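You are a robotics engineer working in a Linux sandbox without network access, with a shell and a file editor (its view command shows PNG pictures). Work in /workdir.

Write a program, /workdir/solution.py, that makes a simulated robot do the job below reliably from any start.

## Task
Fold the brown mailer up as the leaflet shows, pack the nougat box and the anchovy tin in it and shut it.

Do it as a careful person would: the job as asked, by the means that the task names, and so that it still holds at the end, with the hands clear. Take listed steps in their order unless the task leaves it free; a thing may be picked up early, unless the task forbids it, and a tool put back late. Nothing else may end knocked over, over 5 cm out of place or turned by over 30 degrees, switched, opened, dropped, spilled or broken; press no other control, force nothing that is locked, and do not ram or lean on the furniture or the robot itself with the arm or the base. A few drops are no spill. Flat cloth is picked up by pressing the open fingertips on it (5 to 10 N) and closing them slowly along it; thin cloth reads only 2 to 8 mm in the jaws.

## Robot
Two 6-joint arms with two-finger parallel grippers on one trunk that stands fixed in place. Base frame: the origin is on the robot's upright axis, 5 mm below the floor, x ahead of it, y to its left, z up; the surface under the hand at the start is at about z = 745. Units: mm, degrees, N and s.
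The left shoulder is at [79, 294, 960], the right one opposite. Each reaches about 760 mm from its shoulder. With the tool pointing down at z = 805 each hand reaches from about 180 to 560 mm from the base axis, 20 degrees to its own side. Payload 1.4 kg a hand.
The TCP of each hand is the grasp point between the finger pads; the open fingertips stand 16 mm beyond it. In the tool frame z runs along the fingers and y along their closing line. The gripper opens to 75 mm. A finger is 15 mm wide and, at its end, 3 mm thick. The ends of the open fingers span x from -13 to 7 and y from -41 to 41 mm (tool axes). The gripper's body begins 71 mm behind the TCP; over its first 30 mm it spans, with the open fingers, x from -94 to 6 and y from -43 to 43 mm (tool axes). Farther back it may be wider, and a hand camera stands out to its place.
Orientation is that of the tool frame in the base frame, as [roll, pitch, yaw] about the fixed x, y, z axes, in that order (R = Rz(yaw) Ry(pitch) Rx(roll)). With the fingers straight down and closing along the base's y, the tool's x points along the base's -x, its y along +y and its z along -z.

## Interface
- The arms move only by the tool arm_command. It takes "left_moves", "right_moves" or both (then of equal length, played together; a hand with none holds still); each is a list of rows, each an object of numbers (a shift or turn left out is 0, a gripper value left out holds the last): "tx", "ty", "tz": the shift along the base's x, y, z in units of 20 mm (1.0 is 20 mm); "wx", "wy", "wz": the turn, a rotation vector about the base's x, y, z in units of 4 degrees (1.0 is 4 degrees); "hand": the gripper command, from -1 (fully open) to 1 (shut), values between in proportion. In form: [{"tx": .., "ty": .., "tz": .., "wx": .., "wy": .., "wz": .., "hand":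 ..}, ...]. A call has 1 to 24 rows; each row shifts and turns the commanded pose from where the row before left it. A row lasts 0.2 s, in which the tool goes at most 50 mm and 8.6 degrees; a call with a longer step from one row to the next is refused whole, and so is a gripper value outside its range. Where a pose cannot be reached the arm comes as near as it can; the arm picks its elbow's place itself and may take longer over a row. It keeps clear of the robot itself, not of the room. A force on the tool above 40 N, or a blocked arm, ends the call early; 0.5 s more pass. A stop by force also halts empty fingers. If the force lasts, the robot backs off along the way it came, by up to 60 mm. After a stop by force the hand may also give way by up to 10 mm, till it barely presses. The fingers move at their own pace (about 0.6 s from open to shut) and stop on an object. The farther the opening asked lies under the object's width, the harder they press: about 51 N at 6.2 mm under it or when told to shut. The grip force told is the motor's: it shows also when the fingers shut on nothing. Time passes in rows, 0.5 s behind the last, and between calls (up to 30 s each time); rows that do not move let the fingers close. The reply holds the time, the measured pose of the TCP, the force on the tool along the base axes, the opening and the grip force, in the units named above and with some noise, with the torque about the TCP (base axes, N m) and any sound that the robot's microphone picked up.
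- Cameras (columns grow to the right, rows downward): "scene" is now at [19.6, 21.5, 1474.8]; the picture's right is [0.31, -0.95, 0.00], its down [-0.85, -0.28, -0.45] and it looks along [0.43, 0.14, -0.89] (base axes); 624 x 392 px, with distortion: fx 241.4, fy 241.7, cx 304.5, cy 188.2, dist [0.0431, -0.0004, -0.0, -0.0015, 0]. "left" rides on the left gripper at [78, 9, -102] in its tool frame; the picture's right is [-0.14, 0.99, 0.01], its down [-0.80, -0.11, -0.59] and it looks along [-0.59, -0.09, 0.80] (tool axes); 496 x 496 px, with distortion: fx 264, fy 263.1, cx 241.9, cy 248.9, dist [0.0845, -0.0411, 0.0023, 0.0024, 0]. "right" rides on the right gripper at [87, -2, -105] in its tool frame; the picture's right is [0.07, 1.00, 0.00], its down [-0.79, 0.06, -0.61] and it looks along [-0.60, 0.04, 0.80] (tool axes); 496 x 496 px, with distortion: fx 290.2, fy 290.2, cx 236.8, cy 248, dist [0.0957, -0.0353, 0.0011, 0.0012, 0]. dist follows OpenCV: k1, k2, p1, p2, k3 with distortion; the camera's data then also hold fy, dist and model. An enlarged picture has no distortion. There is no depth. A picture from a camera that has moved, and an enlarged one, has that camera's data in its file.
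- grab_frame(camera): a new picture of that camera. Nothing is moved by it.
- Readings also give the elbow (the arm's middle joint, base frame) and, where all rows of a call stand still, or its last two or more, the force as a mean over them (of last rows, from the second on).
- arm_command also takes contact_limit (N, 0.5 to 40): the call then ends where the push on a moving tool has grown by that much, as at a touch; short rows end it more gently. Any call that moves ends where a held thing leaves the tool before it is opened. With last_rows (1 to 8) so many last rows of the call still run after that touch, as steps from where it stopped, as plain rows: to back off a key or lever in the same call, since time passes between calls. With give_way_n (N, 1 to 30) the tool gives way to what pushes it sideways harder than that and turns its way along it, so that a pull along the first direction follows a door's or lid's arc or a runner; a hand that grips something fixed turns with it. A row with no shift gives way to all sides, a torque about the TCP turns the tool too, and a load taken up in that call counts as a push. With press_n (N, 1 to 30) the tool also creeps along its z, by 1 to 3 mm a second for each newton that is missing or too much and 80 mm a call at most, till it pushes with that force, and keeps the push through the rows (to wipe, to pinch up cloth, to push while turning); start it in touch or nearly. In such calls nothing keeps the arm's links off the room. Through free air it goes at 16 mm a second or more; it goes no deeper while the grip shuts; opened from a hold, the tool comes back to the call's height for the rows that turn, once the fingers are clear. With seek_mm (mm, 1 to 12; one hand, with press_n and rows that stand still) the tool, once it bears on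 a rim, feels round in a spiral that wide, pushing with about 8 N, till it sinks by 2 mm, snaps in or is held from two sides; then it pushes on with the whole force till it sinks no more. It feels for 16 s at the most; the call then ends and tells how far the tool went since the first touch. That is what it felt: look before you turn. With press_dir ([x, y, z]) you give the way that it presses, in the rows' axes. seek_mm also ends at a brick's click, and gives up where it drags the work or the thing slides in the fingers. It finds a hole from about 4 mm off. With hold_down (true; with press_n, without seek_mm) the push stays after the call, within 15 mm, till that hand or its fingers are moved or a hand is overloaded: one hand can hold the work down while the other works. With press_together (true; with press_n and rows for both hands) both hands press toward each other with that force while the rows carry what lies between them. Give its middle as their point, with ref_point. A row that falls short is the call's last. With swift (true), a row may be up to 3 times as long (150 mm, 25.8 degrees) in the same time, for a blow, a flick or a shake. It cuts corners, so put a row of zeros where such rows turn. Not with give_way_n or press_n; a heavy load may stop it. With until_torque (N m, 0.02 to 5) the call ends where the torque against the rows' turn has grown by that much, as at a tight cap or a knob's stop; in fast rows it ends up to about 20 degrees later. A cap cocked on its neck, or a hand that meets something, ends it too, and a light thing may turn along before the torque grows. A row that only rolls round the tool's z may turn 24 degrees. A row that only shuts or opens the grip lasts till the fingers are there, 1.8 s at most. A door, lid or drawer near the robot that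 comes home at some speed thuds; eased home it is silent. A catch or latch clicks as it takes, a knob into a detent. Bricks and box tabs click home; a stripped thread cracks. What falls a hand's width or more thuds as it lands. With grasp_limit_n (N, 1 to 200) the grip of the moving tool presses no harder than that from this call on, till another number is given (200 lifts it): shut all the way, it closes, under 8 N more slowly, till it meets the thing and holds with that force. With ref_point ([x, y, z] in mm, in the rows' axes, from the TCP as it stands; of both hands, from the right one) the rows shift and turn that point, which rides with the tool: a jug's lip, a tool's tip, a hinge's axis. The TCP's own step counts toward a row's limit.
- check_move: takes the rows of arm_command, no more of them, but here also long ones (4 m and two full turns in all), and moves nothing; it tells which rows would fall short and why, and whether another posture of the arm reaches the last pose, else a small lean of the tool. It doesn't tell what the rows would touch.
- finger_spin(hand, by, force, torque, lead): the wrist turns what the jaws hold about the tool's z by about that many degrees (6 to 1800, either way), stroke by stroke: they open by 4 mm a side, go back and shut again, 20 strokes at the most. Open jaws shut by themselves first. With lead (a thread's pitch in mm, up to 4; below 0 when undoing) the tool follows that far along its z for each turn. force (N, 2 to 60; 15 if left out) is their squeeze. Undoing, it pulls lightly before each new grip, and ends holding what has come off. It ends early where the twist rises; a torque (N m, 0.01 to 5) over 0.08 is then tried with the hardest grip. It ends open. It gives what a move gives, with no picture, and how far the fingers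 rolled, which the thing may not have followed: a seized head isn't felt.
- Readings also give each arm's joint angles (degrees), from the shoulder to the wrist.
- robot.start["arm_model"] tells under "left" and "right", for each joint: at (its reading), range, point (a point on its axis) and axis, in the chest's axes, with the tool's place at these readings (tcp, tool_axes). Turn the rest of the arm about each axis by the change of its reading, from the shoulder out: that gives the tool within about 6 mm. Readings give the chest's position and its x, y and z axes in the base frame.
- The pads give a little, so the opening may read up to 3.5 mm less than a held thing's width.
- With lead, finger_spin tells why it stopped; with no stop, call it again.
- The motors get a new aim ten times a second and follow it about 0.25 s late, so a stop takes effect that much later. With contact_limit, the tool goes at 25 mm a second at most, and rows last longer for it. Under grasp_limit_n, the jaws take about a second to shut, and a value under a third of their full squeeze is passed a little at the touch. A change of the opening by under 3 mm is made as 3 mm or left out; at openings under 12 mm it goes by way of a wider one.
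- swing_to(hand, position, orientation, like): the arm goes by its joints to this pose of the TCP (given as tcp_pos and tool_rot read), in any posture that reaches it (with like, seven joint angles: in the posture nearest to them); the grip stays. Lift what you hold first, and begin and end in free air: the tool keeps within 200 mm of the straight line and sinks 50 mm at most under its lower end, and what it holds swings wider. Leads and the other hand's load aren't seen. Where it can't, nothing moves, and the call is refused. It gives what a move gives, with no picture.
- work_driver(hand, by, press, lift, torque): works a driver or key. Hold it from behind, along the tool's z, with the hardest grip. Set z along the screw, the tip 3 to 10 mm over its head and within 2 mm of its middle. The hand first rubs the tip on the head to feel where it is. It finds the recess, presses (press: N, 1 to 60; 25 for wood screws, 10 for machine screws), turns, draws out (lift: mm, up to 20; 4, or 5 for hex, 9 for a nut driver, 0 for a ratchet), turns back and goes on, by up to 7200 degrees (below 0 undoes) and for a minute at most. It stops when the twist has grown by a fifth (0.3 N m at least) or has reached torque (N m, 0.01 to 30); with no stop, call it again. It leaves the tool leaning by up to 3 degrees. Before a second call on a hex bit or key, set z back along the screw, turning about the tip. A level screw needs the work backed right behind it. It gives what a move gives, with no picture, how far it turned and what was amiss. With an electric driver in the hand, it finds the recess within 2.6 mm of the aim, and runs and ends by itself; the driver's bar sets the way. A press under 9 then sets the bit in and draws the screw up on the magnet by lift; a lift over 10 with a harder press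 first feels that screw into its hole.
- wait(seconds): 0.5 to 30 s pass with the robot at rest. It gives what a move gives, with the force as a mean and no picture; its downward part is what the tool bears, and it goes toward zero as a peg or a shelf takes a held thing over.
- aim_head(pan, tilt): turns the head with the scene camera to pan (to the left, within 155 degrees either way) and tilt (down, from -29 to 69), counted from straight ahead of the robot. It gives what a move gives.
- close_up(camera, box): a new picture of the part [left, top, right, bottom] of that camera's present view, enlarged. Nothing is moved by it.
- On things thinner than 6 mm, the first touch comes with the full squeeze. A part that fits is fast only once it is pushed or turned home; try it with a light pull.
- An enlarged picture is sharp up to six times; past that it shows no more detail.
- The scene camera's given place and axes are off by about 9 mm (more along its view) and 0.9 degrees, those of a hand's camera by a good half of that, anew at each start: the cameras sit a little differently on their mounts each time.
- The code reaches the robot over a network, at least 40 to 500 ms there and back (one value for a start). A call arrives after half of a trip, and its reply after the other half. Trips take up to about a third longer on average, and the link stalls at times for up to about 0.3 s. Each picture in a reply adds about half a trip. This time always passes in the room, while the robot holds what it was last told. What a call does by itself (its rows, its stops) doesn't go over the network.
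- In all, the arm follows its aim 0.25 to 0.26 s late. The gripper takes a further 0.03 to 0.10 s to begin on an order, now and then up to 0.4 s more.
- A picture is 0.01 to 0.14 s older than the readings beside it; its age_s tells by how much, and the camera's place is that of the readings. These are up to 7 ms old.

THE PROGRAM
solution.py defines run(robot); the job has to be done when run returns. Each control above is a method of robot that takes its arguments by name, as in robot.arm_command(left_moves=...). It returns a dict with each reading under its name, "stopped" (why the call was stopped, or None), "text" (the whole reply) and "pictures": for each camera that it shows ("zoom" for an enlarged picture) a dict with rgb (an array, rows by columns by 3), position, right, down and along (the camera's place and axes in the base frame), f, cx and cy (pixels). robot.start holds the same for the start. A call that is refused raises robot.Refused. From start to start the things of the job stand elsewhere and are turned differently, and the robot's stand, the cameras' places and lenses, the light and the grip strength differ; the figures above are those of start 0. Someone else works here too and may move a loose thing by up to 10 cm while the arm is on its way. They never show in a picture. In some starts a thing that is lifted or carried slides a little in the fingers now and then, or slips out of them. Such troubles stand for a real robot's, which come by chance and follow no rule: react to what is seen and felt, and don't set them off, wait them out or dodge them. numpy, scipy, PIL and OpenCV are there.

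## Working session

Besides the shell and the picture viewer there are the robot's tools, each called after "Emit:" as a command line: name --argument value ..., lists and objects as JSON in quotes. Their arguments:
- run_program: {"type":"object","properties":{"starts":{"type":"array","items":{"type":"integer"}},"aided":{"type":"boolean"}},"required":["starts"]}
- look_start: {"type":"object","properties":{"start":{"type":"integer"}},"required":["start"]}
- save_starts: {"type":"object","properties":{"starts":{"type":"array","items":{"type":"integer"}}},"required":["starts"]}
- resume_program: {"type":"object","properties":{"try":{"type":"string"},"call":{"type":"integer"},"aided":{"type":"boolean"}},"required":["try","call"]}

Start 0 reads:
time_s: 0.0
left_tcp_pos: [339.2, 201.9, 955.2]
left_tool_rot: [-179.9, 0.2, 179.6]
left_ft_force: [0.3, -0.4, -0.4]
left_torque: [-0.02, -0.03, 0.02]
left_grip_width: 74.9
left_grip_force: 0.0
left_joint angles: [16.9, 14.4, 0.0, 93.9, 71.5, 90.0, 16.5]
left_elbow: [142.0, 274.9, 1216.2]
right_tcp_pos: [266.7, -54.1, 955.4]
right_tool_rot: [-179.7, 0.3, -179.2]
right_ft_force: [-0.3, -0.8, -0.6]
right_torque: [-0.05, 0.03, 0.04]
right_grip_width: 74.9
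right_grip_force: 0.1
right_joint angles: [44.7, 17.6, 0.0, 89.7, 72.7, 90.4, 44.0]
right_elbow: [131.1, -230.0, 1211.8]
chest position: [0.0, 0.1, 960.0]
chest axes: [[1.0, 0.0, 0.0], [0.0, 1.0, 0.0], [0.0, 0.0, 1.0]]
head pan, tilt: [18.2, 63.0]
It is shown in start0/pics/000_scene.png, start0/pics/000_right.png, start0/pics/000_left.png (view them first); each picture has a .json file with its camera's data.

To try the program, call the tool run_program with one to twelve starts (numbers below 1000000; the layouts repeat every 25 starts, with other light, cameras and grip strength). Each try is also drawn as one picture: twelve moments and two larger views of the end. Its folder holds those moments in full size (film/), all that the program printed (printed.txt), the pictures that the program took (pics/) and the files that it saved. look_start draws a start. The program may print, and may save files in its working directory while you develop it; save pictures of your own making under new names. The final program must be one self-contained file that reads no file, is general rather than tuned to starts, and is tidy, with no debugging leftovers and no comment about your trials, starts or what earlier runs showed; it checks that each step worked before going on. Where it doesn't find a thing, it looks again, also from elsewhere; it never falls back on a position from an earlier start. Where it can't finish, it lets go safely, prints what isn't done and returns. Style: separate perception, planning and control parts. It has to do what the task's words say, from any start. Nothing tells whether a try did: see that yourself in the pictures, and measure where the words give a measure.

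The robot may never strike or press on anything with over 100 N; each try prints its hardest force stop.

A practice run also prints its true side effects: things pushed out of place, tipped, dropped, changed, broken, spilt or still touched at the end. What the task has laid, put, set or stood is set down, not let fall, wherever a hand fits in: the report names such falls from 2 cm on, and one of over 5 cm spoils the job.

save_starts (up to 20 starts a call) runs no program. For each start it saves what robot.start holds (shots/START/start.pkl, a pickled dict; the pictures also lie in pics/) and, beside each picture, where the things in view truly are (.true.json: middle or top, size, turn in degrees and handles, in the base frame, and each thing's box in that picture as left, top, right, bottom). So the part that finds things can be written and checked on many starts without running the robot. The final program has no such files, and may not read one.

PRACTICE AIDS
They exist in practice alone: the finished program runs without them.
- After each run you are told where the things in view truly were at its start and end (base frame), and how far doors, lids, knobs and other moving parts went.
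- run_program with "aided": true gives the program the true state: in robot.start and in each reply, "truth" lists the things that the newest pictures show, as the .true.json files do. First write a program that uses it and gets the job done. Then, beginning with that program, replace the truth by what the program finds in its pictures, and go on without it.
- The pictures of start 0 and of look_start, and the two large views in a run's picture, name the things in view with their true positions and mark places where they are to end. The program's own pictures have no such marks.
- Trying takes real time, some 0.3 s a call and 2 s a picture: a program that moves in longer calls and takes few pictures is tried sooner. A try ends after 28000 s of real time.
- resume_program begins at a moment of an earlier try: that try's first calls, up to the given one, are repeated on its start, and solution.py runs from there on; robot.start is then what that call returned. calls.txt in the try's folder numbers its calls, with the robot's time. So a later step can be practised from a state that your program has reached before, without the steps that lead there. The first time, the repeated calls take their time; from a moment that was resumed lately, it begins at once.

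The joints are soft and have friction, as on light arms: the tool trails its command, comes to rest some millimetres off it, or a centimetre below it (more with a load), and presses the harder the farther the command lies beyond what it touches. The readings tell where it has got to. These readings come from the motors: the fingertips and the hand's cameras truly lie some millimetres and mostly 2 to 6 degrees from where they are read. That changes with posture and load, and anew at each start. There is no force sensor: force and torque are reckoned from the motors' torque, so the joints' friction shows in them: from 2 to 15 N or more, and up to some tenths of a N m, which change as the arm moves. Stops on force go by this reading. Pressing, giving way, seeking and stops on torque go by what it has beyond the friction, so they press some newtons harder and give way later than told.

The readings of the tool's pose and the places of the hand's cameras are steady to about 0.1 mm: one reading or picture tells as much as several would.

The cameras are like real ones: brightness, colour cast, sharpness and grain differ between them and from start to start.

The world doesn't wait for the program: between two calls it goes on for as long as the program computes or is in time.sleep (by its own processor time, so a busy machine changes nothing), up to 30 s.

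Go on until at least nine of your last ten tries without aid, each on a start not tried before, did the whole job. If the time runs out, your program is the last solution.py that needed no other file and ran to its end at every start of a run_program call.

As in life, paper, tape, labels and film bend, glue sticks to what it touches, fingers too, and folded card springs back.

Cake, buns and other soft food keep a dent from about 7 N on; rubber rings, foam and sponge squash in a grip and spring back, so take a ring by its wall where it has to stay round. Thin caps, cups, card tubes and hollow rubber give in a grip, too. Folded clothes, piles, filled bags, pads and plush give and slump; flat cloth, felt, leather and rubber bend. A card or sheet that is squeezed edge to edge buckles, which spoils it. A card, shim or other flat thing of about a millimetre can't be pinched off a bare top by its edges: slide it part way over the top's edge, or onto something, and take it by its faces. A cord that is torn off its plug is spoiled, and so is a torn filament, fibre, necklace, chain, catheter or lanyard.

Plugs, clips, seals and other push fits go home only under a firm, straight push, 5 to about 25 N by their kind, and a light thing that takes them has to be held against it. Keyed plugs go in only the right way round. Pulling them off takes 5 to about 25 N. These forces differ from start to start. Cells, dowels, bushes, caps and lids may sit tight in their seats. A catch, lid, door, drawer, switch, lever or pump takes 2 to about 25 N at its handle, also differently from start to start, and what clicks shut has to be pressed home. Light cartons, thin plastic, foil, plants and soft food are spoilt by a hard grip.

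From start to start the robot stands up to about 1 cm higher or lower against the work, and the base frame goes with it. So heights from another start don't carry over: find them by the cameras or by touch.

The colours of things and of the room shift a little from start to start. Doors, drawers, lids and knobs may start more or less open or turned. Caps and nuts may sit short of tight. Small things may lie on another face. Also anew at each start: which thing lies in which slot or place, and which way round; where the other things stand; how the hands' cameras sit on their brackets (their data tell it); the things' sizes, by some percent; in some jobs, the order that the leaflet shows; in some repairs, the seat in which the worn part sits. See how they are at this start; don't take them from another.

```bash
cd /workdir; ls -laR . | head -50; cat start0/pics/*.json; nproc; free -g; python3 -V; python3 -c "import cv2, scipy, numpy; print(cv2.__version__, scipy.__version__, numpy.__version__)"; pip list 2>/dev/null
```

```text
.:
total 16
drwxr-xr-x  4 agent agent 4096 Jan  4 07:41 .
drwxr-xr-x 22 root  root  4096 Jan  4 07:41 ..
drwxr-xr-x  2 agent agent 4096 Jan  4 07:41 pics
drwxr-xr-x  3 agent agent 4096 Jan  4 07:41 start0

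./pics:
total 8
drwxr-xr-x 2 agent agent 4096 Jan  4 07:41 .
drwxr-xr-x 4 agent agent 4096 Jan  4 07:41 ..

./start0:
total 12
drwxr-xr-x 3 agent agent 4096 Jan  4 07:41 .
drwxr-xr-x 4 agent agent 4096 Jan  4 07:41 ..
drwxr-xr-x 2 agent agent 4096 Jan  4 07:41 pics

./start0/pics:
total 1080
drwxr-xr-x 2 agent agent   4096 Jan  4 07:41 .
drwxr-xr-x 3 agent agent   4096 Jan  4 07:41 ..
-rw-r--r-- 1 agent agent    275 Jan  1  1970 000_left.json
-rw-r--r-- 1 agent agent 374489 Jan  1  1970 000_left.png
-rw-r--r-- 1 agent agent    275 Jan  1  1970 000_right.json
-rw-r--r-- 1 agent agent 358876 Jan  1  1970 000_right.png
-rw-r--r-- 1 agent agent    271 Jan  1  1970 000_scene.json
-rw-r--r-- 1 agent agent 346625 Jan  1  1970 000_scene.png
{"position": [260.4, 211.1, 1057.8], "right": [0.1456, 0.9893, -0.0112], "down": [0.7945, -0.1102, 0.5972], "along": [0.5896, -0.0958, -0.802], "f": 264.0, "cx": 241.9, "cy": 248.9, "fy": 263.1, "dist": [0.0845, -0.0411, 0.0023, 0.0024, 0], "model": "radial", "age_s": 0.024}{"position": [178.6, -57.1, 1059.8], "right": [-0.0829, 0.9966, -0.0092], "down": [0.7889, 0.0713, 0.6103], "along": [0.6088, 0.0434, -0.7921], "f": 290.2, "cx": 236.8, "cy": 248.0, "fy": 290.2, "dist": [0.0957, -0.0353, 0.0011, 0.0012, 0], "model": "radial", "age_s": 0.022}{"position": [19.6, 21.5, 1474.8], "right": [0.3119, -0.9501, 0.0], "down": [-0.8463, -0.2779, -0.4545], "along": [0.4319, 0.1418, -0.8907], "f": 241.4, "cx": 304.5, "cy": 188.2, "fy": 241.7, "dist": [0.0431, -0.0004, -0.0, -0.0015, 0], "model": "radial", "age_s": 0.026}2
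               total        used        free      shared  buff/cache   available
Mem:               3           0           3           0           0           3
Swap:              0           0           0
Python 3.13.15
4.12.0 1.16.1 2.3.5
```

View /workdir/start0/pics/000_scene.png

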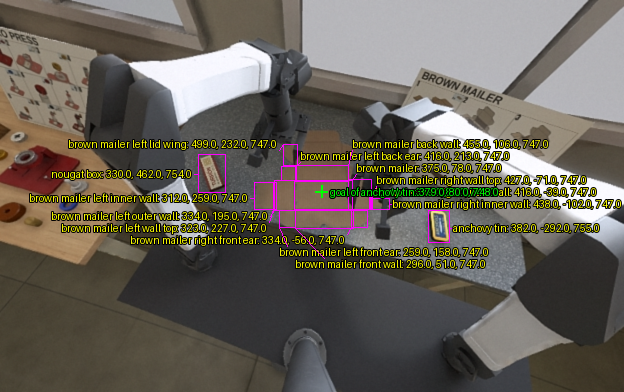

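View /workdir/start0/pics/000_left.png

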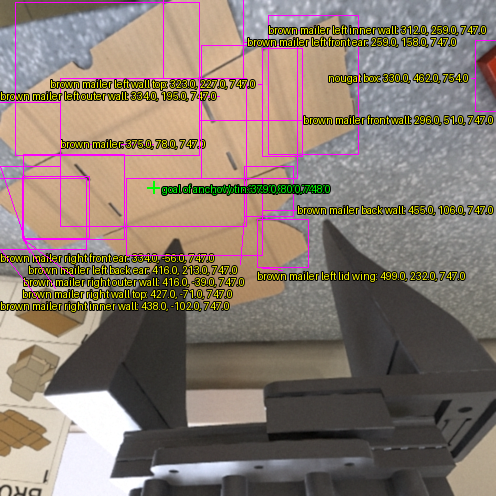

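View /workdir/start0/pics/000_right.png

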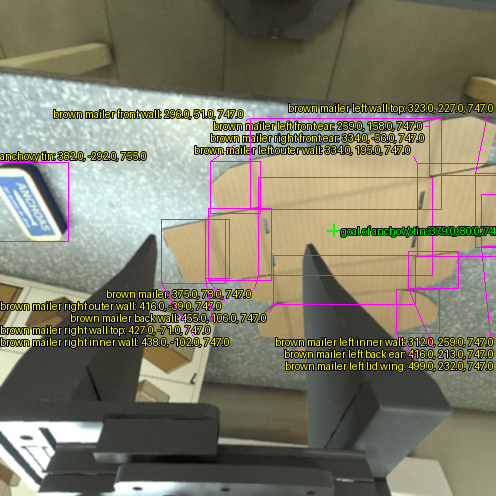

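Emit:
save_starts --starts '[0,1,2,3,4,5,6,7,8,9,10,11,12,13,14,15,16,17,18,19]'

```text
shots/0: start.pkl, pics/000_scene.true.json, pics/000_right.true.json, pics/000_left.true.json
shots/1: start.pkl, pics/000_scene.true.json, pics/000_right.true.json, pics/000_left.true.json
shots/2: start.pkl, pics/000_scene.true.json, pics/000_right.true.json, pics/000_left.true.json
shots/3: start.pkl, pics/000_scene.true.json, pics/000_right.true.json, pics/000_left.true.json
shots/4: start.pkl, pics/000_scene.true.json, pics/000_right.true.json, pics/000_left.true.json
shots/5: start.pkl, pics/000_scene.true.json, pics/000_right.true.json, pics/000_left.true.json
shots/6: start.pkl, pics/000_scene.true.json, pics/000_right.true.json, pics/000_left.true.json
shots/7: start.pkl, pics/000_scene.true.json, pics/000_right.true.json, pics/000_left.true.json
shots/8: start.pkl, pics/000_scene.true.json, pics/000_right.true.json, pics/000_left.true.json
shots/9: start.pkl, pics/000_scene.true.json, pics/000_right.true.json, pics/000_left.true.json
shots/10: start.pkl, pics/000_scene.true.json, pics/000_right.true.json, pics/000_left.true.json
shots/11: start.pkl, pics/000_scene.true.json, pics/000_right.true.json, pics/000_left.true.json
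shots/12: start.pkl, pics/000_scene.true.json, pics/000_right.true.json, pics/000_left.true.json
shots/13: start.pkl, pics/000_scene.true.json, pics/000_right.true.json, pics/000_left.true.json
shots/14: start.pkl, pics/000_scene.true.json, pics/000_right.true.json, pics/000_left.true.json
shots/15: start.pkl, pics/000_scene.true.json, pics/000_right.true.json, pics/000_left.true.json
shots/16: start.pkl, pics/000_scene.true.json, pics/000_right.true.json, pics/000_left.true.json
shots/17: start.pkl, pics/000_scene.true.json, pics/000_right.true.json, pics/000_left.true.json
shots/18: start.pkl, pics/000_scene.true.json, pics/000_right.true.json, pics/000_left.true.json
shots/19: start.pkl, pics/000_scene.true.json, pics/000_right.true.json, pics/000_left.true.json
```

```bash
cd /workdir; ls shots/0/pics; cat shots/0/pics/000_scene.true.json; python3 -c "
import pickle,pprint
s=pickle.load(open('shots/0/start.pkl','rb'))
for k,v in s.items():
    if k=='pictures':
        for c,p in v.items(): print(c,{a:(b if a!='rgb' else b.shape) for a,b in p.items()})
    else: print(k, v)
"
```

```text
000_left.json
000_left.png
000_left.true.json
000_right.json
000_right.png
000_right.true.json
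000_scene.json
000_scene.png
000_scene.true.json
{"time_s": 0.0, "things": [{"name": "brown mailer", "centre": [375.0, 78.0, 747.0], "size": [186.0, 108.0, 3.0], "yaw": -71.0, "tilt": 0, "foot_top_z": [745.0, 748.0], "box": [294, 180, 352, 210]}, {"name": "nougat box", "centre": [330.0, 462.0, 754.0], "size": [135.0, 50.0, 17.0], "yaw": 44.0, "tilt": 0, "foot_top_z": [745.0, 762.0], "box": [198, 154, 225, 192]}, {"name": "brown mailer inside", "top": [379.0, 80.0, 748.0], "size": [142.0, 81.0], "yaw": -71.0}, {"name": "anchovy tin", "centre": [382.0, -292.0, 755.0], "size": [95.0, 45.0, 19.0], "yaw": 9.0, "tilt": 0, "foot_top_z": [745.0, 764.0], "box": [428, 210, 449, 242]}, {"name": "brown mailer left outer wall", "centre": [334.0, 195.0, 747.0], "moves": "turns", "axis": [0.94, 0.33, 0.0], "pivot": [344.0, 166.0, 747.0], "now": -0.0, "shut_open": [90.0, 0.0], "box": [274, 180, 294, 210]}, {"name": "brown mailer left wall top", "centre": [323.0, 227.0, 747.0], "moves": "turns", "axis": [0.94, 0.33, 0.0], "pivot": [324.0, 224.0, 747.0], "now": 0.0, "shut_open": [90.0, 0.0], "box": [273, 182, 276, 209]}, {"name": "brown mailer right front ear", "centre": [334.0, -56.0, 747.0], "handles": [[344.0, -72.0, 747.0]], "moves": "turns", "axis": [-0.94, -0.33, 0.0], "pivot": [324.0, -35.0, 747.0], "now": -0.0, "shut_open": [90.0, 0.0], "box": [351, 210, 367, 227]}, {"name": "brown mailer left inner wall", "centre": [312.0, 259.0, 747.0], "handles": [[305.0, 280.0, 747.0]], "moves": "turns", "axis": [0.94, 0.33, 0.0], "pivot": [322.0, 230.0, 747.0], "now": 0.0, "shut_open": [90.0, 0.0], "box": [254, 182, 274, 209]}, {"name": "brown mailer left back ear", "centre": [416.0, 213.0, 747.0], "handles": [[407.0, 229.0, 747.0]], "moves": "turns", "axis": [0.94, 0.33, 0.0], "pivot": [426.0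, 191.0, 747.0], "now": 0.0, "shut_open": [90.0, 0.0], "box": [281, 166, 296, 180]}, {"name": "brown mailer left front ear", "centre": [259.0, 158.0, 747.0], "handles": [[257.0, 177.0, 747.0]], "moves": "turns", "axis": [0.94, 0.33, 0.0], "pivot": [265.0, 135.0, 747.0], "now": -0.0, "shut_open": [90.0, 0.0], "box": [279, 210, 295, 227]}, {"name": "brown mailer front wall", "centre": [296.0, 51.0, 747.0], "moves": "turns", "axis": [-0.33, 0.94, 0.0], "pivot": [324.0, 60.0, 747.0], "now": 0.0, "shut_open": [90.0, 0.0], "box": [295, 209, 353, 228]}, {"name": "brown mailer right outer wall", "centre": [416.0, -39.0, 747.0], "moves": "turns", "axis": [-0.94, -0.33, 0.0], "pivot": [406.0, -10.0, 747.0], "now": -0.0, "shut_open": [90.0, 0.0], "box": [348, 179, 371, 209]}, {"name": "brown mailer back wall", "centre": [455.0, 106.0, 747.0], "moves": "turns", "axis": [0.33, -0.94, 0.0], "pivot": [426.0, 96.0, 747.0], "now": -0.0, "shut_open": [90.0, 0.0], "box": [295, 165, 348, 181]}, {"name": "brown mailer right wall top", "centre": [427.0, -71.0, 747.0], "moves": "turns", "axis": [-0.94, -0.33, 0.0], "pivot": [426.0, -67.0, 747.0], "now": 0.0, "shut_open": [90.0, 0.0], "box": [369, 197, 372, 209]}, {"name": "brown mailer left lid wing", "centre": [499.0, 232.0, 747.0], "handles": [[502.0, 256.0, 747.0]], "moves": "turns", "axis": [0.94, 0.33, 0.0], "pivot": [505.0, 210.0, 747.0], "now": 0.0, "shut_open": [90.0, 0.0], "box": [283, 144, 297, 165]}, {"name": "brown mailer right inner wall", "centre": [438.0, -102.0, 747.0], "handles": [[445.0, -123.0, 747.0]], "moves": "turns", "axis": [-0.94, -0.33, 0.0], "pivot": [428.0, -74.0, 747.0], "now": 0.0, "shut_open": [90.0, 0.0], "box": [370, 198, 389, 209]}]}stopped None
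text time_s: 0.0
left_tcp_pos: [339.2, 201.9, 955.2]
left_tool_rot: [-179.9, 0.2, 179.6]
left_ft_force: [0.3, -0.4, -0.4]
left_torque: [-0.02, -0.03, 0.02]
left_grip_width: 74.9
left_grip_force: 0.0
left_joint angles: [16.9, 14.4, 0.0, 93.9, 71.5, 90.0, 16.5]
left_elbow: [142.0, 274.9, 1216.2]
right_tcp_pos: [266.7, -54.1, 955.4]
right_tool_rot: [-179.7, 0.3, -179.2]
right_ft_force: [-0.3, -0.8, -0.6]
right_torque: [-0.05, 0.03, 0.04]
right_grip_width: 74.9
right_grip_force: 0.1
right_joint angles: [44.7, 17.6, 0.0, 89.7, 72.7, 90.4, 44.0]
right_elbow: [131.1, -230.0, 1211.8]
chest position: [0.0, 0.1, 960.0]
chest axes: [[1.0, 0.0, 0.0], [0.0, 1.0, 0.0], [0.0, 0.0, 1.0]]
head pan, tilt: [18.2, 63.0]
time_s 0.0
left_tcp_pos [339.2, 201.9, 955.2]
left_tool_rot [-179.9, 0.2, 179.6]
left_ft_force [0.3, -0.4, -0.4]
left_torque [-0.02, -0.03, 0.02]
left_grip_width 74.9
left_grip_force 0.0
left_joint angles [16.9, 14.4, 0.0, 93.9, 71.5, 90.0, 16.5]
left_elbow [142.0, 274.9, 1216.2]
right_tcp_pos [266.7, -54.1, 955.4]
right_tool_rot [-179.7, 0.3, -179.2]
right_ft_force [-0.3, -0.8, -0.6]
right_torque [-0.05, 0.03, 0.04]
right_grip_width 74.9
right_grip_force 0.1
right_joint angles [44.7, 17.6, 0.0, 89.7, 72.7, 90.4, 44.0]
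right_elbow [131.1, -230.0, 1211.8]
chest position [0.0, 0.1, 960.0]
chest axes [[1.0, 0.0, 0.0], [0.0, 1.0, 0.0], [0.0, 0.0, 1.0]]
head pan, tilt [18.2, 63.0]
scene {'position': array([  19.6,   21.5, 1474.8]), 'right': array([ 0.3119, -0.9501,  0.    ]), 'down': array([-0.8463, -0.2779, -0.4545]), 'along': array([ 0.4319,  0.1418, -0.8907]), 'f': 241.4, 'cx': 304.5, 'cy': 188.2, 'fy': 241.7, 'dist': array([ 0.0431, -0.0004, -0.    , -0.0015,  0.    ]), 'model': 'radial', 'age_s': 0.026, 'rgb': (392, 624, 3)}
right {'position': array([ 178.6,  -57.1, 1059.8]), 'right': array([-0.0829,  0.9966, -0.0092]), 'down': array([0.7889, 0.0713, 0.6103]), 'along': array([ 0.6088,  0.0434, -0.7921]), 'f': 290.2, 'cx': 236.8, 'cy': 248.0, 'fy': 290.2, 'dist': array([ 0.0957, -0.0353,  0.0011,  0.0012,  0.    ]), 'model': 'radial', 'age_s': 0.022, 'rgb': (496, 496, 3)}
left {'position': array([ 260.4,  211.1, 1057.8]), 'right': array([ 0.1456,  0.9893, -0.0112]), 'down': array([ 0.7945, -0.1102,  0.5972]), 'along': array([ 0.5896, -0.0958, -0.802 ]), 'f': 264.0, 'cx': 241.9, 'cy': 248.9, 'fy': 263.1, 'dist': array([ 0.0845, -0.0411,  0.0023,  0.0024,  0.    ]), 'model': 'radial', 'age_s': 0.024, 'rgb': (496, 496, 3)}
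arm_model {'left': {'at': [16.89, 14.39, 0.0, 93.92, 71.52, 89.97, 16.54], 'range': [[-148.0, 173.0], [-88.0, 118.0], [0.0, 0.0], [2.0, 175.0], [-88.0, 88.0], [2.0, 178.0], [-118.0, 118.0]], 'point': [[60.0, 300.0, -40.9], [79.1, 294.2, 0.0], [79.1, 294.2, 0.0], [141.9, 275.1, 255.7], [382.5, 202.0, 235.7], [420.5, 190.5, 161.8], [382.8, 202.0, 126.4]], 'axis': [[0.0, 0.0, -1.0], [0.2905, 0.9569, 0.0], [0.0, 0.0, 0.0], [0.2905, 0.9569, 0.0], [0.2905, 0.9569, 0.0], [0.9569, -0.2905, 0.003], [-0.0027, 0.0015, 1.0]], 'slides': [False, False, False, False, False, False, False], 'tcp': [339.2, 202.0, -4.7], 'tool_axes': [[-1.0, 0.0061, -0.0027], [0.0061, 1.0, -0.0014], [0.0027, -0.0015, -1.0]]}, 'right': {'at': [44.73, 17.6, 0.0, 89.74, 72.67, 90.39, 43.96], 'range': [[-148.0, 173.0], [-88.0, 118.0], [0.0, 0.0], [2.0, 175.0], [-88.0, 88.0], [2.0, 178.0], [-118.0, 118.0]], 'point': [[60.0, -300.0, -40.9], [74.2, -285.9, 0.0], [74.2, -285.9, 0.0], [130.9, -229.7, 251.6], [309.8, -52.6, 235.9], [337.8, -24.8, 161.9], [309.9, -52.8, 126.6]], 'axis': [[0.0, 0.0, 1.0], [-0.7037, 0.7105, 0.0], [0.0, 0.0, 0.0], [-0.7037, 0.7105, 0.0], [-0.7037, 0.7105, 0.0], [-0.7105, -0.7037, 0.0002], [0.0047, -0.005, -1.0]], 'slides': [False, False, False, False, False, False, False], 'tcp': [266.6, -54.0, -4.6], 'tool_axes': [[-0.9999, -0.0134, -0.0047], [-0.0134, 0.9999, -0.005], [0.0047, -0.005, -1.0]]}}
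```

Emit:
save_starts --starts '[20,21,22,23,24]'

```text
shots/20: start.pkl, pics/000_scene.true.json, pics/000_right.true.json, pics/000_left.true.json
shots/21: start.pkl, pics/000_scene.true.json, pics/000_right.true.json, pics/000_left.true.json
shots/22: start.pkl, pics/000_scene.true.json, pics/000_right.true.json, pics/000_left.true.json
shots/23: start.pkl, pics/000_scene.true.json, pics/000_right.true.json, pics/000_left.true.json
shots/24: start.pkl, pics/000_scene.true.json, pics/000_right.true.json, pics/000_left.true.json
```

```bash
cd /workdir; mkdir -p dev; cat > dev/summ.py <<'E'
import json,pickle,numpy as np
from PIL import Image
ims=[]
for i in range(25):
    T={}
    for c in ['scene','left','right']:
        for t in json.load(open(f'shots/{i}/pics/000_{c}.true.json'))['things']: T[t['name']]=t
    s=pickle.load(open(f'shots/{i}/start.pkl','rb'))
    print(i,[ (n[:6],T[n].get('centre',T[n].get('top')),T[n]['size'],T[n]['yaw']) for n in T if 'size' in T[n]], s['head pan, tilt'],s['left_tcp_pos'],s['right_tcp_pos'])
    ims.append(s['pictures']['scene']['rgb'])
    if i==0: names=set()
    names|=set(T)
print(names)
for k in range(2):
    Image.fromarray(np.vstack([np.hstack(ims[k*12+r*3:k*12+r*3+3]) for r in range(4)])).save(f'dev/all{k}.png')
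E
python3 dev/summ.py
```

```text
0 [('brown ', [375.0, 78.0, 747.0], [186.0, 108.0, 3.0], -71.0), ('nougat', [330.0, 462.0, 754.0], [135.0, 50.0, 17.0], 44.0), ('brown ', [379.0, 80.0, 748.0], [142.0, 81.0], -71.0), ('anchov', [382.0, -292.0, 755.0], [95.0, 45.0, 19.0], 9.0)] [18.2, 63.0] [339.2, 201.9, 955.2] [266.7, -54.1, 955.4]
1 [('brown ', [480.0, 114.0, 744.0], [186.0, 108.0, 3.0], -72.0), ('nougat', [461.0, 516.0, 751.0], [135.0, 50.0, 17.0], -109.0), ('brown ', [484.0, 115.0, 745.0], [142.0, 81.0], -72.0), ('anchov', [535.0, -206.0, 752.0], [101.0, 47.0, 19.0], -36.0), ('steel ', [235.0, 754.0, 790.0], [60.0, 60.0, 96.0], -127.0), ('piston', [156.0, 764.0, 766.0], [45.0, 45.0, 48.0], -41.0)] [13.7, 60.3] [214.0, 510.8, 1021.9] [296.0, -403.7, 951.3]
2 [('brown ', [462.0, 202.0, 738.0], [186.0, 108.0, 3.0], -100.0), ('nougat', [468.0, 491.0, 745.0], [135.0, 50.0, 17.0], 17.0), ('brown ', [465.0, 201.0, 740.0], [142.0, 81.0], -100.0), ('anchov', [459.0, -78.0, 746.0], [105.0, 49.0, 19.0], 162.0)] [25.4, 59.2] [176.4, 532.1, 1003.1] [269.2, 20.0, 949.1]
3 [('brown ', [375.0, -83.0, 743.0], [186.0, 108.0, 3.0], -83.0), ('nougat', [499.0, 216.0, 750.0], [135.0, 50.0, 17.0], 142.0), ('brown ', [379.0, -83.0, 745.0], [142.0, 81.0], -83.0), ('anchov', [349.0, -456.0, 752.0], [95.0, 44.0, 20.0], 149.0), ('piston', [223.0, 640.0, 767.0], [46.0, 46.0, 51.0], -96.0), ('steel ', [363.0, 678.0, 787.0], [57.0, 57.0, 90.0], -155.0)] [-24.4, 65.2] [294.4, 409.0, 948.5] [299.4, -256.1, 998.5]
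4 [('brown ', [405.0, 170.0, 734.0], [186.0, 108.0, 3.0], -174.0), ('nougat', [393.0, 462.0, 741.0], [135.0, 50.0, 17.0], 31.0), ('brown ', [406.0, 166.0, 736.0], [142.0, 81.0], -174.0), ('anchov', [382.0, -194.0, 743.0], [98.0, 46.0, 22.0], 121.0)] [10.8, 61.8] [326.0, 284.4, 943.8] [269.2, 5.8, 946.0]
5 [('brown ', [450.0, -121.0, 748.0], [186.0, 108.0, 3.0], -107.0), ('nougat', [595.0, 167.0, 755.0], [135.0, 50.0, 17.0], 126.0), ('brown ', [454.0, -122.0, 750.0], [142.0, 81.0], -107.0), ('anchov', [374.0, -380.0, 756.0], [106.0, 50.0, 19.0], -35.0), ('piston', [388.0, 671.0, 771.0], [42.0, 42.0, 49.0], -46.0), ('steel ', [528.0, 643.0, 792.0], [57.0, 57.0, 90.0], -44.0)] [-18.7, 49.7] [296.2, 408.3, 955.3] [327.9, -218.6, 998.9]
6 [('brown ', [292.0, 138.0, 743.0], [186.0, 108.0, 3.0], -70.0), ('nougat', [241.0, 533.0, 750.0], [135.0, 50.0, 17.0], -19.0), ('brown ', [295.0, 139.0, 744.0], [142.0, 81.0], -70.0), ('anchov', [387.0, -98.0, 750.0], [105.0, 49.0, 19.0], 12.0)] [36.2, 66.1] [319.3, 377.1, 951.7] [265.5, 49.2, 977.6]
7 [('brown ', [465.0, -73.0, 750.0], [186.0, 108.0, 3.0], -105.0), ('nougat', [461.0, 237.0, 757.0], [135.0, 50.0, 17.0], -81.0), ('brown ', [468.0, -74.0, 751.0], [142.0, 81.0], -105.0), ('anchov', [418.0, -465.0, 758.0], [95.0, 45.0, 20.0], 104.0)] [-21.1, 64.1] [321.3, 81.4, 960.3] [334.2, -274.7, 991.8]
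8 [('brown ', [414.0, 80.0, 739.0], [186.0, 108.0, 3.0], -63.0), ('nougat', [394.0, 475.0, 746.0], [135.0, 50.0, 17.0], 127.0), ('brown ', [417.0, 82.0, 740.0], [142.0, 81.0], -63.0), ('anchov', [470.0, -245.0, 747.0], [98.0, 46.0, 20.0], -9.0)] [3.5, 62.7] [311.0, 243.0, 947.1] [366.0, -458.6, 947.0]
9 [('brown ', [362.0, 42.0, 746.0], [186.0, 108.0, 3.0], -78.0), ('nougat', [373.0, -394.0, 753.0], [135.0, 50.0, 17.0], 135.0), ('brown ', [366.0, 43.0, 747.0], [142.0, 81.0], -78.0), ('anchov', [453.0, 316.0, 755.0], [96.0, 45.0, 21.0], -49.0), ('steel ', [326.0, 645.0, 793.0], [61.0, 61.0, 97.0], -144.0), ('piston', [194.0, 674.0, 769.0], [40.0, 40.0, 50.0], -52.0)] [-3.7, 52.2] [261.1, 469.0, 971.8] [306.4, -126.9, 954.3]
10 [('brown ', [509.0, 151.0, 741.0], [186.0, 108.0, 3.0], 8.0), ('nougat', [399.0, 477.0, 748.0], [135.0, 50.0, 17.0], -166.0), ('brown ', [508.0, 155.0, 743.0], [142.0, 81.0], 8.0), ('anchov', [463.0, -33.0, 749.0], [105.0, 49.0, 19.0], -17.0), ('piston', [104.0, 819.0, 762.0], [40.0, 40.0, 44.0], -101.0), ('steel ', [196.0, 904.0, 792.0], [65.0, 65.0, 104.0], -114.0), ('mailer', [670.0, -186.0, 872.0], [420.0, 193.0, 265.0], -85.0)] [20.3, 65.2] [229.8, 603.2, 951.6] [307.0, -381.4, 981.4]
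11 [('brown ', [428.0, -39.0, 740.0], [186.0, 108.0, 3.0], -106.0), ('nougat', [328.0, -423.0, 747.0], [135.0, 50.0, 17.0], 108.0), ('brown ', [432.0, -40.0, 742.0], [142.0, 81.0], -106.0), ('anchov', [599.0, 254.0, 749.0], [98.0, 46.0, 21.0], 134.0), ('piston', [393.0, 679.0, 762.0], [40.0, 40.0, 45.0], -108.0), ('steel ', [522.0, 717.0, 789.0], [63.0, 63.0, 100.0], -110.0)] [-13.5, 63.6] [351.9, 487.3, 950.6] [356.5, -168.4, 949.9]
12 [('brown ', [371.0, -13.0, 746.0], [186.0, 108.0, 3.0], -87.0), ('nougat', [438.0, 332.0, 753.0], [135.0, 50.0, 17.0], -54.0), ('brown ', [375.0, -13.0, 748.0], [142.0, 81.0], -87.0), ('anchov', [311.0, -292.0, 755.0], [103.0, 48.0, 20.0], -157.0), ('piston', [209.0, 701.0, 768.0], [45.0, 45.0, 47.0], -123.0), ('mailer', [588.0, -421.0, 877.0], [420.0, 193.0, 265.0], -107.0), ('steel ', [352.0, 775.0, 789.0], [56.0, 56.0, 90.0], -121.0)] [6.9, 59.3] [265.8, 465.4, 1004.6] [265.9, -465.3, 975.0]
13 [('brown ', [470.0, 102.0, 736.0], [186.0, 108.0, 3.0], 143.0), ('nougat', [298.0, -346.0, 743.0], [135.0, 50.0, 17.0], 99.0), ('brown ', [468.0, 99.0, 737.0], [142.0, 81.0], 143.0), ('anchov', [515.0, 331.0, 744.0], [104.0, 49.0, 20.0], 19.0)] [-1.3, 62.5] [238.8, 486.6, 1005.3] [318.4, -91.9, 972.2]
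14 [('brown ', [476.0, 1.0, 742.0], [186.0, 108.0, 3.0], -70.0), ('nougat', [548.0, -389.0, 749.0], [135.0, 50.0, 17.0], -104.0), ('brown ', [480.0, 3.0, 744.0], [142.0, 81.0], -70.0), ('anchov', [548.0, 339.0, 751.0], [100.0, 47.0, 19.0], 141.0), ('piston', [275.0, 730.0, 765.0], [43.0, 43.0, 47.0], -140.0), ('steel ', [341.0, 778.0, 788.0], [59.0, 59.0, 93.0], -40.0)] [-10.1, 53.8] [328.4, 516.4, 953.1] [293.7, -157.4, 1013.5]
15 [('brown ', [458.0, -8.0, 744.0], [186.0, 108.0, 3.0], 35.0), ('nougat', [466.0, 341.0, 751.0], [135.0, 50.0, 17.0], -27.0), ('brown ', [456.0, -5.0, 746.0], [142.0, 81.0], 35.0), ('anchov', [422.0, -328.0, 753.0], [98.0, 46.0, 21.0], -137.0), ('steel ', [380.0, 701.0, 788.0], [57.0, 57.0, 90.0], -122.0), ('piston', [246.0, 736.0, 765.0], [45.0, 45.0, 44.0], -131.0)] [2.9, 59.8] [264.6, 465.8, 952.1] [310.6, -117.6, 986.8]
16 [('brown ', [385.0, -4.0, 736.0], [186.0, 108.0, 3.0], -90.0), ('nougat', [308.0, -323.0, 743.0], [135.0, 50.0, 17.0], 109.0), ('brown ', [389.0, -4.0, 738.0], [142.0, 81.0], -90.0), ('anchov', [465.0, 285.0, 745.0], [105.0, 49.0, 21.0], 5.0), ('steel ', [381.0, 660.0, 782.0], [59.0, 59.0, 95.0], -66.0), ('mailer', [501.0, -462.0, 867.0], [420.0, 193.0, 265.0], -118.0)] [-3.0, 63.6] [268.7, 460.2, 992.9] [354.2, -169.4, 945.6]
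17 [('brown ', [408.0, -27.0, 741.0], [186.0, 108.0, 3.0], -93.0), ('nougat', [372.0, -348.0, 748.0], [135.0, 50.0, 17.0], -54.0), ('brown ', [412.0, -27.0, 742.0], [142.0, 81.0], -93.0), ('anchov', [442.0, 347.0, 750.0], [98.0, 46.0, 22.0], 32.0)] [-4.9, 62.2] [307.8, 123.5, 950.1] [374.0, -181.5, 950.3]
18 [('brown ', [464.0, 137.0, 747.0], [186.0, 108.0, 3.0], -78.0), ('nougat', [536.0, 508.0, 754.0], [135.0, 50.0, 17.0], 24.0), ('brown ', [468.0, 138.0, 749.0], [142.0, 81.0], -78.0), ('anchov', [457.0, -228.0, 756.0], [93.0, 43.0, 21.0], -164.0)] [4.9, 59.9] [322.3, 230.4, 955.9] [297.7, -399.6, 987.4]
19 [('brown ', [410.0, -26.0, 736.0], [186.0, 108.0, 3.0], -75.0), ('nougat', [436.0, 301.0, 743.0], [135.0, 50.0, 17.0], -85.0), ('brown ', [413.0, -25.0, 737.0], [142.0, 81.0], -75.0), ('anchov', [386.0, -321.0, 744.0], [102.0, 48.0, 20.0], -35.0), ('steel ', [311.0, 654.0, 779.0], [56.0, 56.0, 90.0], -138.0)] [6.4, 63.7] [337.9, 512.9, 945.4] [361.8, -156.6, 945.0]
20 [('brown ', [393.0, 163.0, 732.0], [186.0, 108.0, 3.0], -97.0), ('nougat', [301.0, 420.0, 739.0], [135.0, 50.0, 17.0], -162.0), ('brown ', [396.0, 162.0, 733.0], [142.0, 81.0], -97.0), ('anchov', [385.0, -281.0, 740.0], [97.0, 46.0, 19.0], -42.0)] [4.3, 61.4] [358.8, 317.3, 941.4] [381.5, -426.4, 939.1]
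21 [('brown ', [471.0, 66.0, 737.0], [186.0, 108.0, 3.0], -92.0), ('nougat', [374.0, -314.0, 744.0], [135.0, 50.0, 17.0], -148.0), ('brown ', [475.0, 66.0, 738.0], [142.0, 81.0], -92.0), ('anchov', [517.0, 358.0, 746.0], [91.0, 43.0, 21.0], -162.0)] [3.9, 60.2] [293.1, 157.6, 975.4] [254.1, -95.5, 1018.7]
22 [('brown ', [469.0, 74.0, 739.0], [186.0, 108.0, 3.0], -76.0), ('nougat', [436.0, -301.0, 746.0], [135.0, 50.0, 17.0], -117.0), ('brown ', [472.0, 75.0, 740.0], [142.0, 81.0], -76.0), ('anchov', [401.0, 414.0, 748.0], [105.0, 49.0, 21.0], 98.0)] [15.2, 55.7] [288.7, 169.7, 983.8] [352.6, -479.5, 946.4]
23 [('brown ', [443.0, 118.0, 746.0], [186.0, 108.0, 3.0], -94.0), ('nougat', [523.0, 442.0, 753.0], [135.0, 50.0, 17.0], 141.0), ('brown ', [447.0, 118.0, 747.0], [142.0, 81.0], -94.0), ('anchov', [383.0, -288.0, 755.0], [106.0, 50.0, 21.0], 159.0)] [0.7, 58.6] [327.2, 219.8, 954.1] [268.1, -30.0, 955.7]
24 [('brown ', [464.0, 58.0, 735.0], [186.0, 108.0, 3.0], -61.0), ('nougat', [554.0, 356.0, 742.0], [135.0, 50.0, 17.0], 30.0), ('brown ', [468.0, 60.0, 736.0], [142.0, 81.0], -61.0), ('anchov', [545.0, -338.0, 743.0], [91.0, 43.0, 20.0], -48.0), ('steel ', [253.0, 708.0, 781.0], [60.0, 60.0, 95.0], -41.0)] [9.1, 47.4] [250.3, 476.9, 1016.6] [308.6, -122.1, 985.2]
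{'brown mailer left front ear', 'brown mailer', 'brown mailer inside', 'brown mailer left wall top', 'brown mailer tuck flap', 'brown mailer left outer wall', 'brown mailer right back ear', 'brown mailer left back ear', 'brown mailer right inner wall', 'brown mailer right front ear', 'brown mailer front wall', 'brown mailer right outer wall', 'nougat box', 'brown mailer lid', 'brown mailer back wall', 'anchovy tin', 'steel barrel', 'brown mailer left lid wing', 'brown mailer right lid wing', 'brown mailer right wall top', 'mailer leaflet', 'brown mailer left inner wall', 'piston'}
```

View /workdir/dev/all0.png

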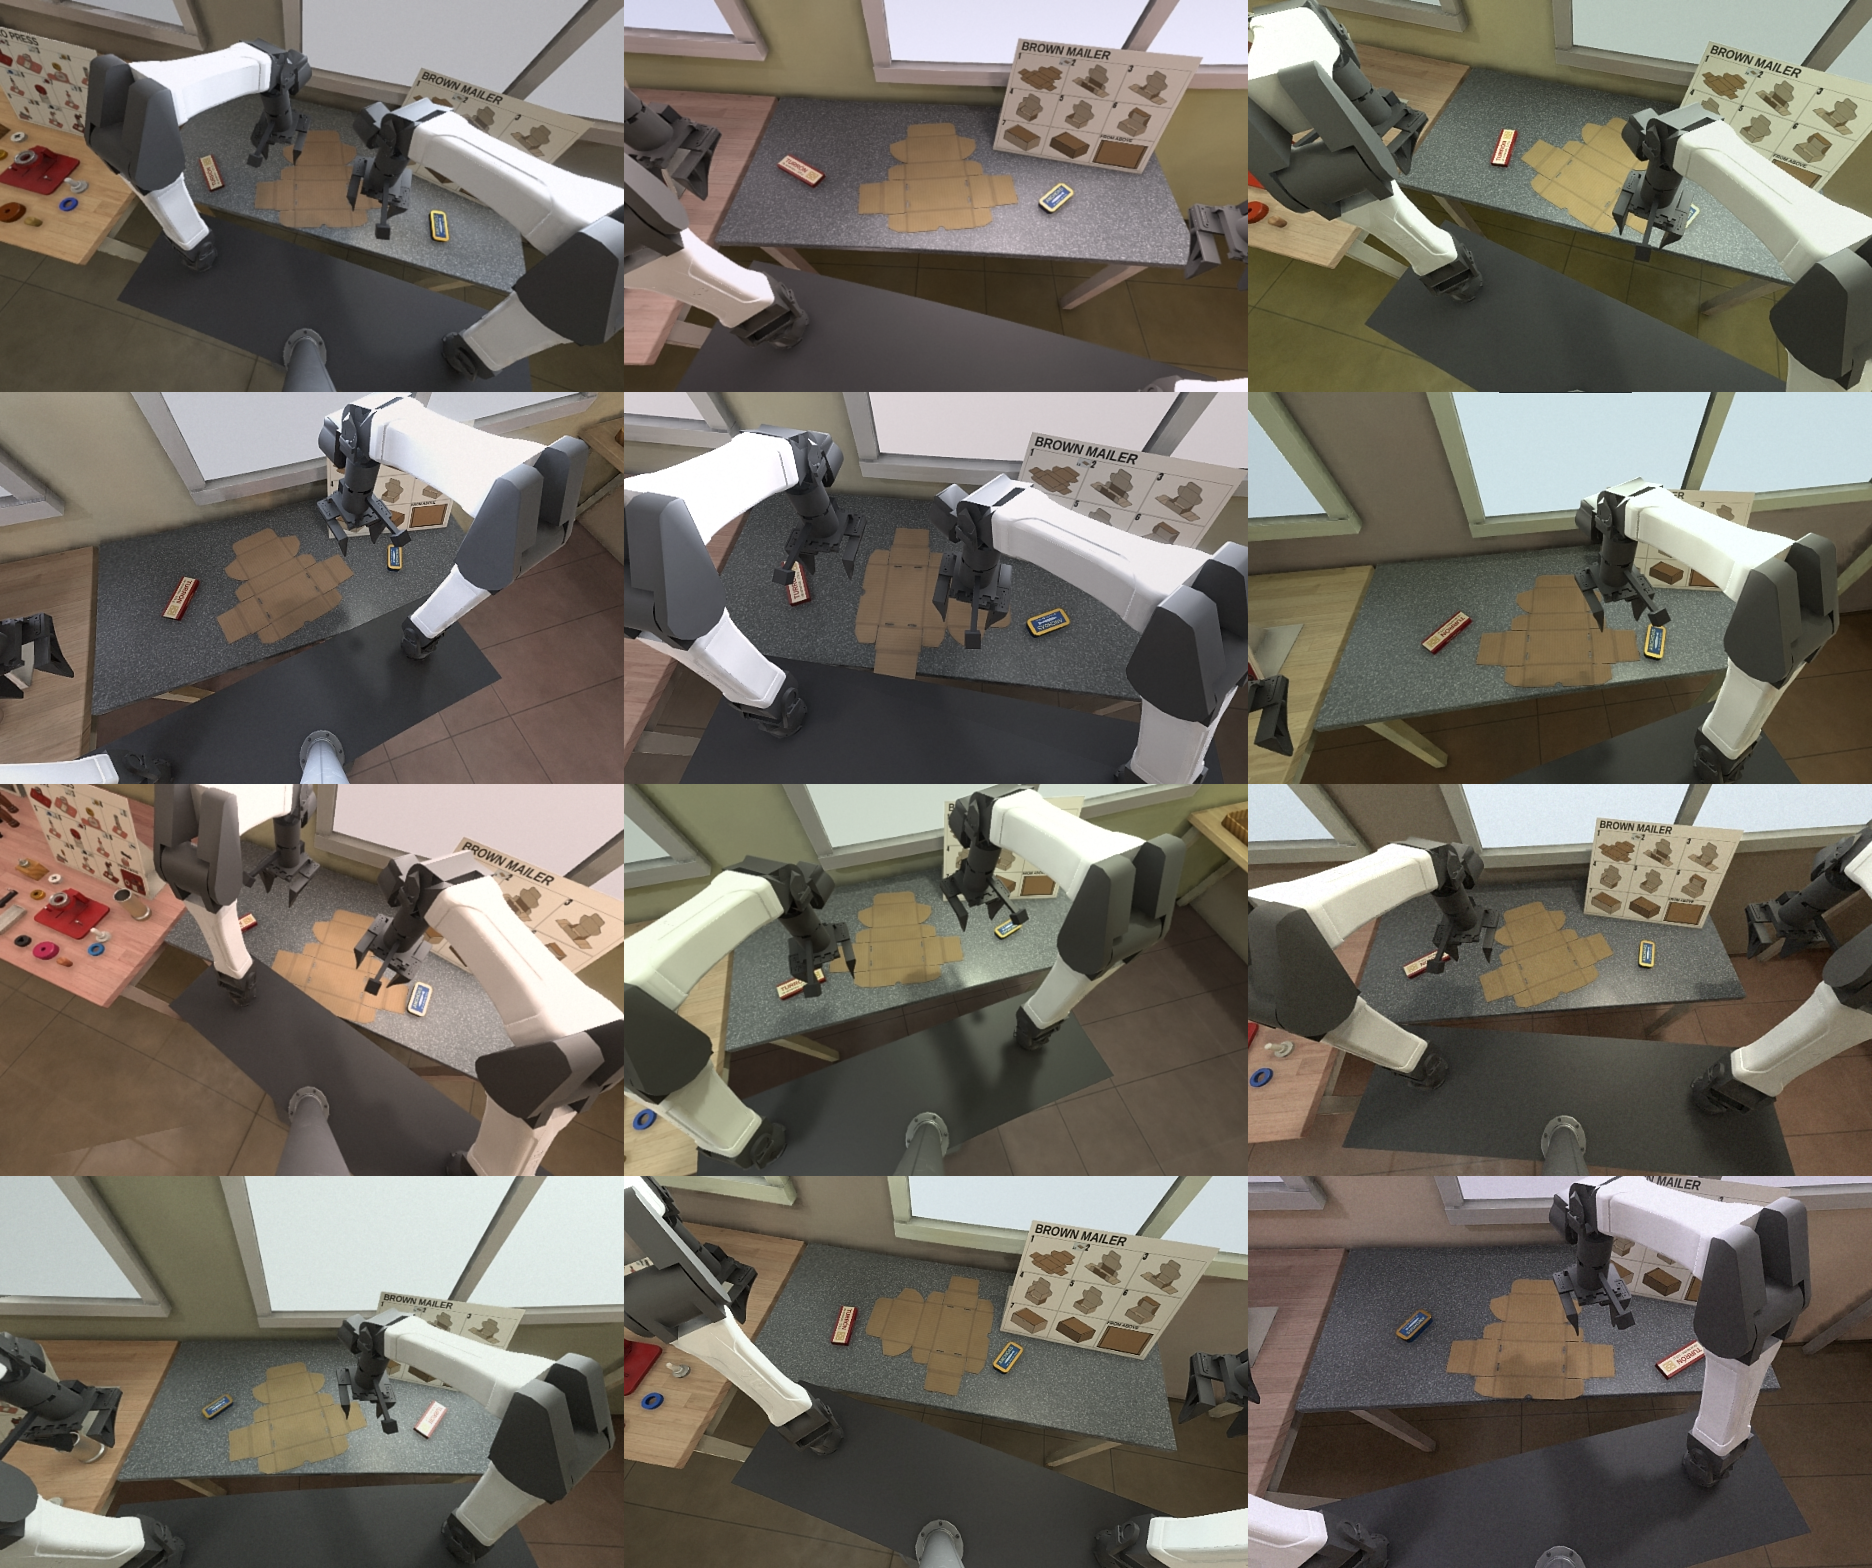

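```bash
cd /workdir; cat > solution.py <<'E'
import numpy as np, json
from PIL import Image
def run(robot):
    print(json.dumps(robot.start.get('truth')))
    def cu(n,box,cam='scene'):
        r=robot.close_up(camera=cam,box=box)
        p=r['pictures']['zoom']
        print(n,p['rgb'].shape,{k:v for k,v in p.items() if k!='rgb'}, r.keys(), r['text'])
        Image.fromarray(p['rgb']).save(n+'.png')
    cu('leaf',[365,30,585,180])
    for r in range(3):
        for c in range(3):
            x=385+c*55-r*8; y=50+r*33+c*6
            cu(f'leaf{r}{c}',[x-5,y-3,x+70,y+45])
    cu('blank',[220,110,410,240])
    cu('blank1',[230,165,330,235])
    cu('blank2',[310,165,400,235])
    cu('blank3',[255,115,360,185])
    print(dir(robot))
E
```

```text
(no output)
```

Emit:
run_program --starts '[1]' --aided true

```text
start 1: the program ran to its end; ended at 3 s after 14 calls; force stops 0; side effects: none; picture: runs/003_start1/film.png
truly, at the start (base frame, mm): brown mailer middle [480.0, 114.0, 744.0], turned -72.0 degrees; nougat box middle [461.0, 516.0, 751.0], turned -109.0 degrees; brown mailer inside top [484.0, 115.0, 745.0], turned -72.0 degrees; anchovy tin middle [535.0, -206.0, 752.0], turned -36.0 degrees; steel barrel middle [235.0, 754.0, 790.0], turned -127.0 degrees; piston middle [156.0, 764.0, 766.0], turned -41.0 degrees; brown mailer left inner wall middle [421.0, 296.0, 744.0], turned to 0.0 degrees (shut 90.0, open 0.0); brown mailer left wall top middle [431.0, 264.0, 744.0], turned to 0.0 degrees (shut 90.0, open 0.0); brown mailer left front ear middle [366.0, 197.0, 744.0], turned to -0.0 degrees (shut 90.0, open 0.0)
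truly, at the end (base frame, mm): brown mailer middle [480.0, 114.0, 744.0], turned -72.0 degrees; nougat box middle [461.0, 516.0, 751.0], turned -109.0 degrees; brown mailer inside top [484.0, 115.0, 745.0], turned -72.0 degrees; anchovy tin middle [535.0, -206.0, 752.0], turned -36.0 degrees; steel barrel middle [235.0, 754.0, 790.0], turned -127.0 degrees; piston middle [156.0, 764.0, 766.0], turned -41.0 degrees; brown mailer left inner wall middle [421.0, 296.0, 744.0], turned to 0.0 degrees (shut 90.0, open 0.0); brown mailer left wall top middle [431.0, 264.0, 744.0], turned to 0.0 degrees (shut 90.0, open 0.0); brown mailer left front ear middle [366.0, 197.0, 744.0], turned to -0.0 degrees (shut 90.0, open 0.0)
truly, parts that move: brown mailer left inner wall turns from 90 (shut) to 0 (open) degrees: 0 at the start, 0 to 0 on the way, 0 at the end; brown mailer left wall top turns from 90 (shut) to 0 (open) degrees: 0 at the start, 0 to 0 on the way, 0 at the end; brown mailer left front ear turns from 90 (shut) to 0 (open) degrees: -0 at the start, -0 to -0 on the way, -0 at the end
n
leaf22 (388, 624, 3) {'position': array([  24.6,   17.2, 1478.1]), 'right': array([ 0.236 , -0.9717,  0.    ]), 'down': array([-0.8438, -0.205 , -0.4959]), 'along': array([ 0.4819,  0.1171, -0.8684]), 'f': 2513.4, 'cx': -1286.7, 'cy': 599.5, 'age_s': 0.022} dict_keys(['stopped', 'text', '8.23 times; it has an f, cx and cy of its own', 'truth', 'pictures']) 8.23 times; it has an f, cx and cy of its own
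blank (388, 624, 3) {'position': array([  24.6,   17.2, 1478.1]), 'right': array([ 0.236 , -0.9717,  0.    ]), 'down': array([-0.8438, -0.205 , -0.4959]), 'along': array([ 0.4819,  0.1171, -0.8684]), 'f': 913.4, 'cx': 296.8, 'cy': 266.5, 'age_s': 0.031} dict_keys(['stopped', 'text', '2.99 times; it has an f, cx and cy of its own', 'truth', 'pictures']) 2.99 times; it has an f, cx and cy of its own
blank1 (388, 624, 3) {'position': array([  24.6,   17.2, 1478.1]), 'right': array([ 0.236 , -0.9717,  0.    ]), 'down': array([-0.8438, -0.205 , -0.4959]), 'along': array([ 0.4819,  0.1171, -0.8684]), 'f': 1690.8, 'cx': 475.6, 'cy': 190.6, 'age_s': 0.02} dict_keys(['stopped', 'text', '5.54 times; it has an f, cx and cy of its own', 'truth', 'pictures']) 5.54 times; it has an f, cx and cy of its own
blank2 (388, 624, 3) {'position': array([  24.6,   17.2, 1478.1]), 'right': array([ 0.236 , -0.9717,  0.    ]), 'down': array([-0.8438, -0.205 , -0.4959]), 'along': array([ 0.4819,  0.1171, -0.8684]), 'f': 1688.9, 'cx': 63.9, 'cy': 190.4, 'age_s': 0.039} dict_keys(['stopped', 'text', '5.53 times; it has an f, cx and cy of its own', 'truth', 'pictures']) 5.53 times; it has an f, cx and cy of its own
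blank3 (388, 624, 3) {'position': array([  24.6,   17.2, 1478.1]), 'right': array([ 0.236 , -0.9717,  0.    ]), 'down': array([-0.8438, -0.205 , -0.4959]), 'along': array([ 0.4819,  0.1171, -0.8684]), 'f': 1696.7, 'cx': 324.7, 'cy': 468.1, 'age_s': 0.038} dict_keys(['stopped', 'text', '5.56 times; it has an f, cx and cy of its own', 'truth', 'pictures']) 5.56 times; it has an f, cx and cy of its own
['Refused', '__class__', '__copy__', '__deepcopy__', '__delattr__', '__dict__', '__dir__', '__doc__', '__eq__', '__firstlineno__', '__format__', '__ge__', '__getattr__', '__getattribute__', '__getstate__', '__gt__', '__hash__', '__init__', '__init_subclass__', '__le__', '__lt__', '__module__', '__ne__', '__new__', '__reduce__', '__reduce_ex__', '__repr__', '__setattr__', '__sizeof__', '__static_attributes__', '__str__', '__subclasshook__', '__weakref__', '_answer', '_n', 'start']
```

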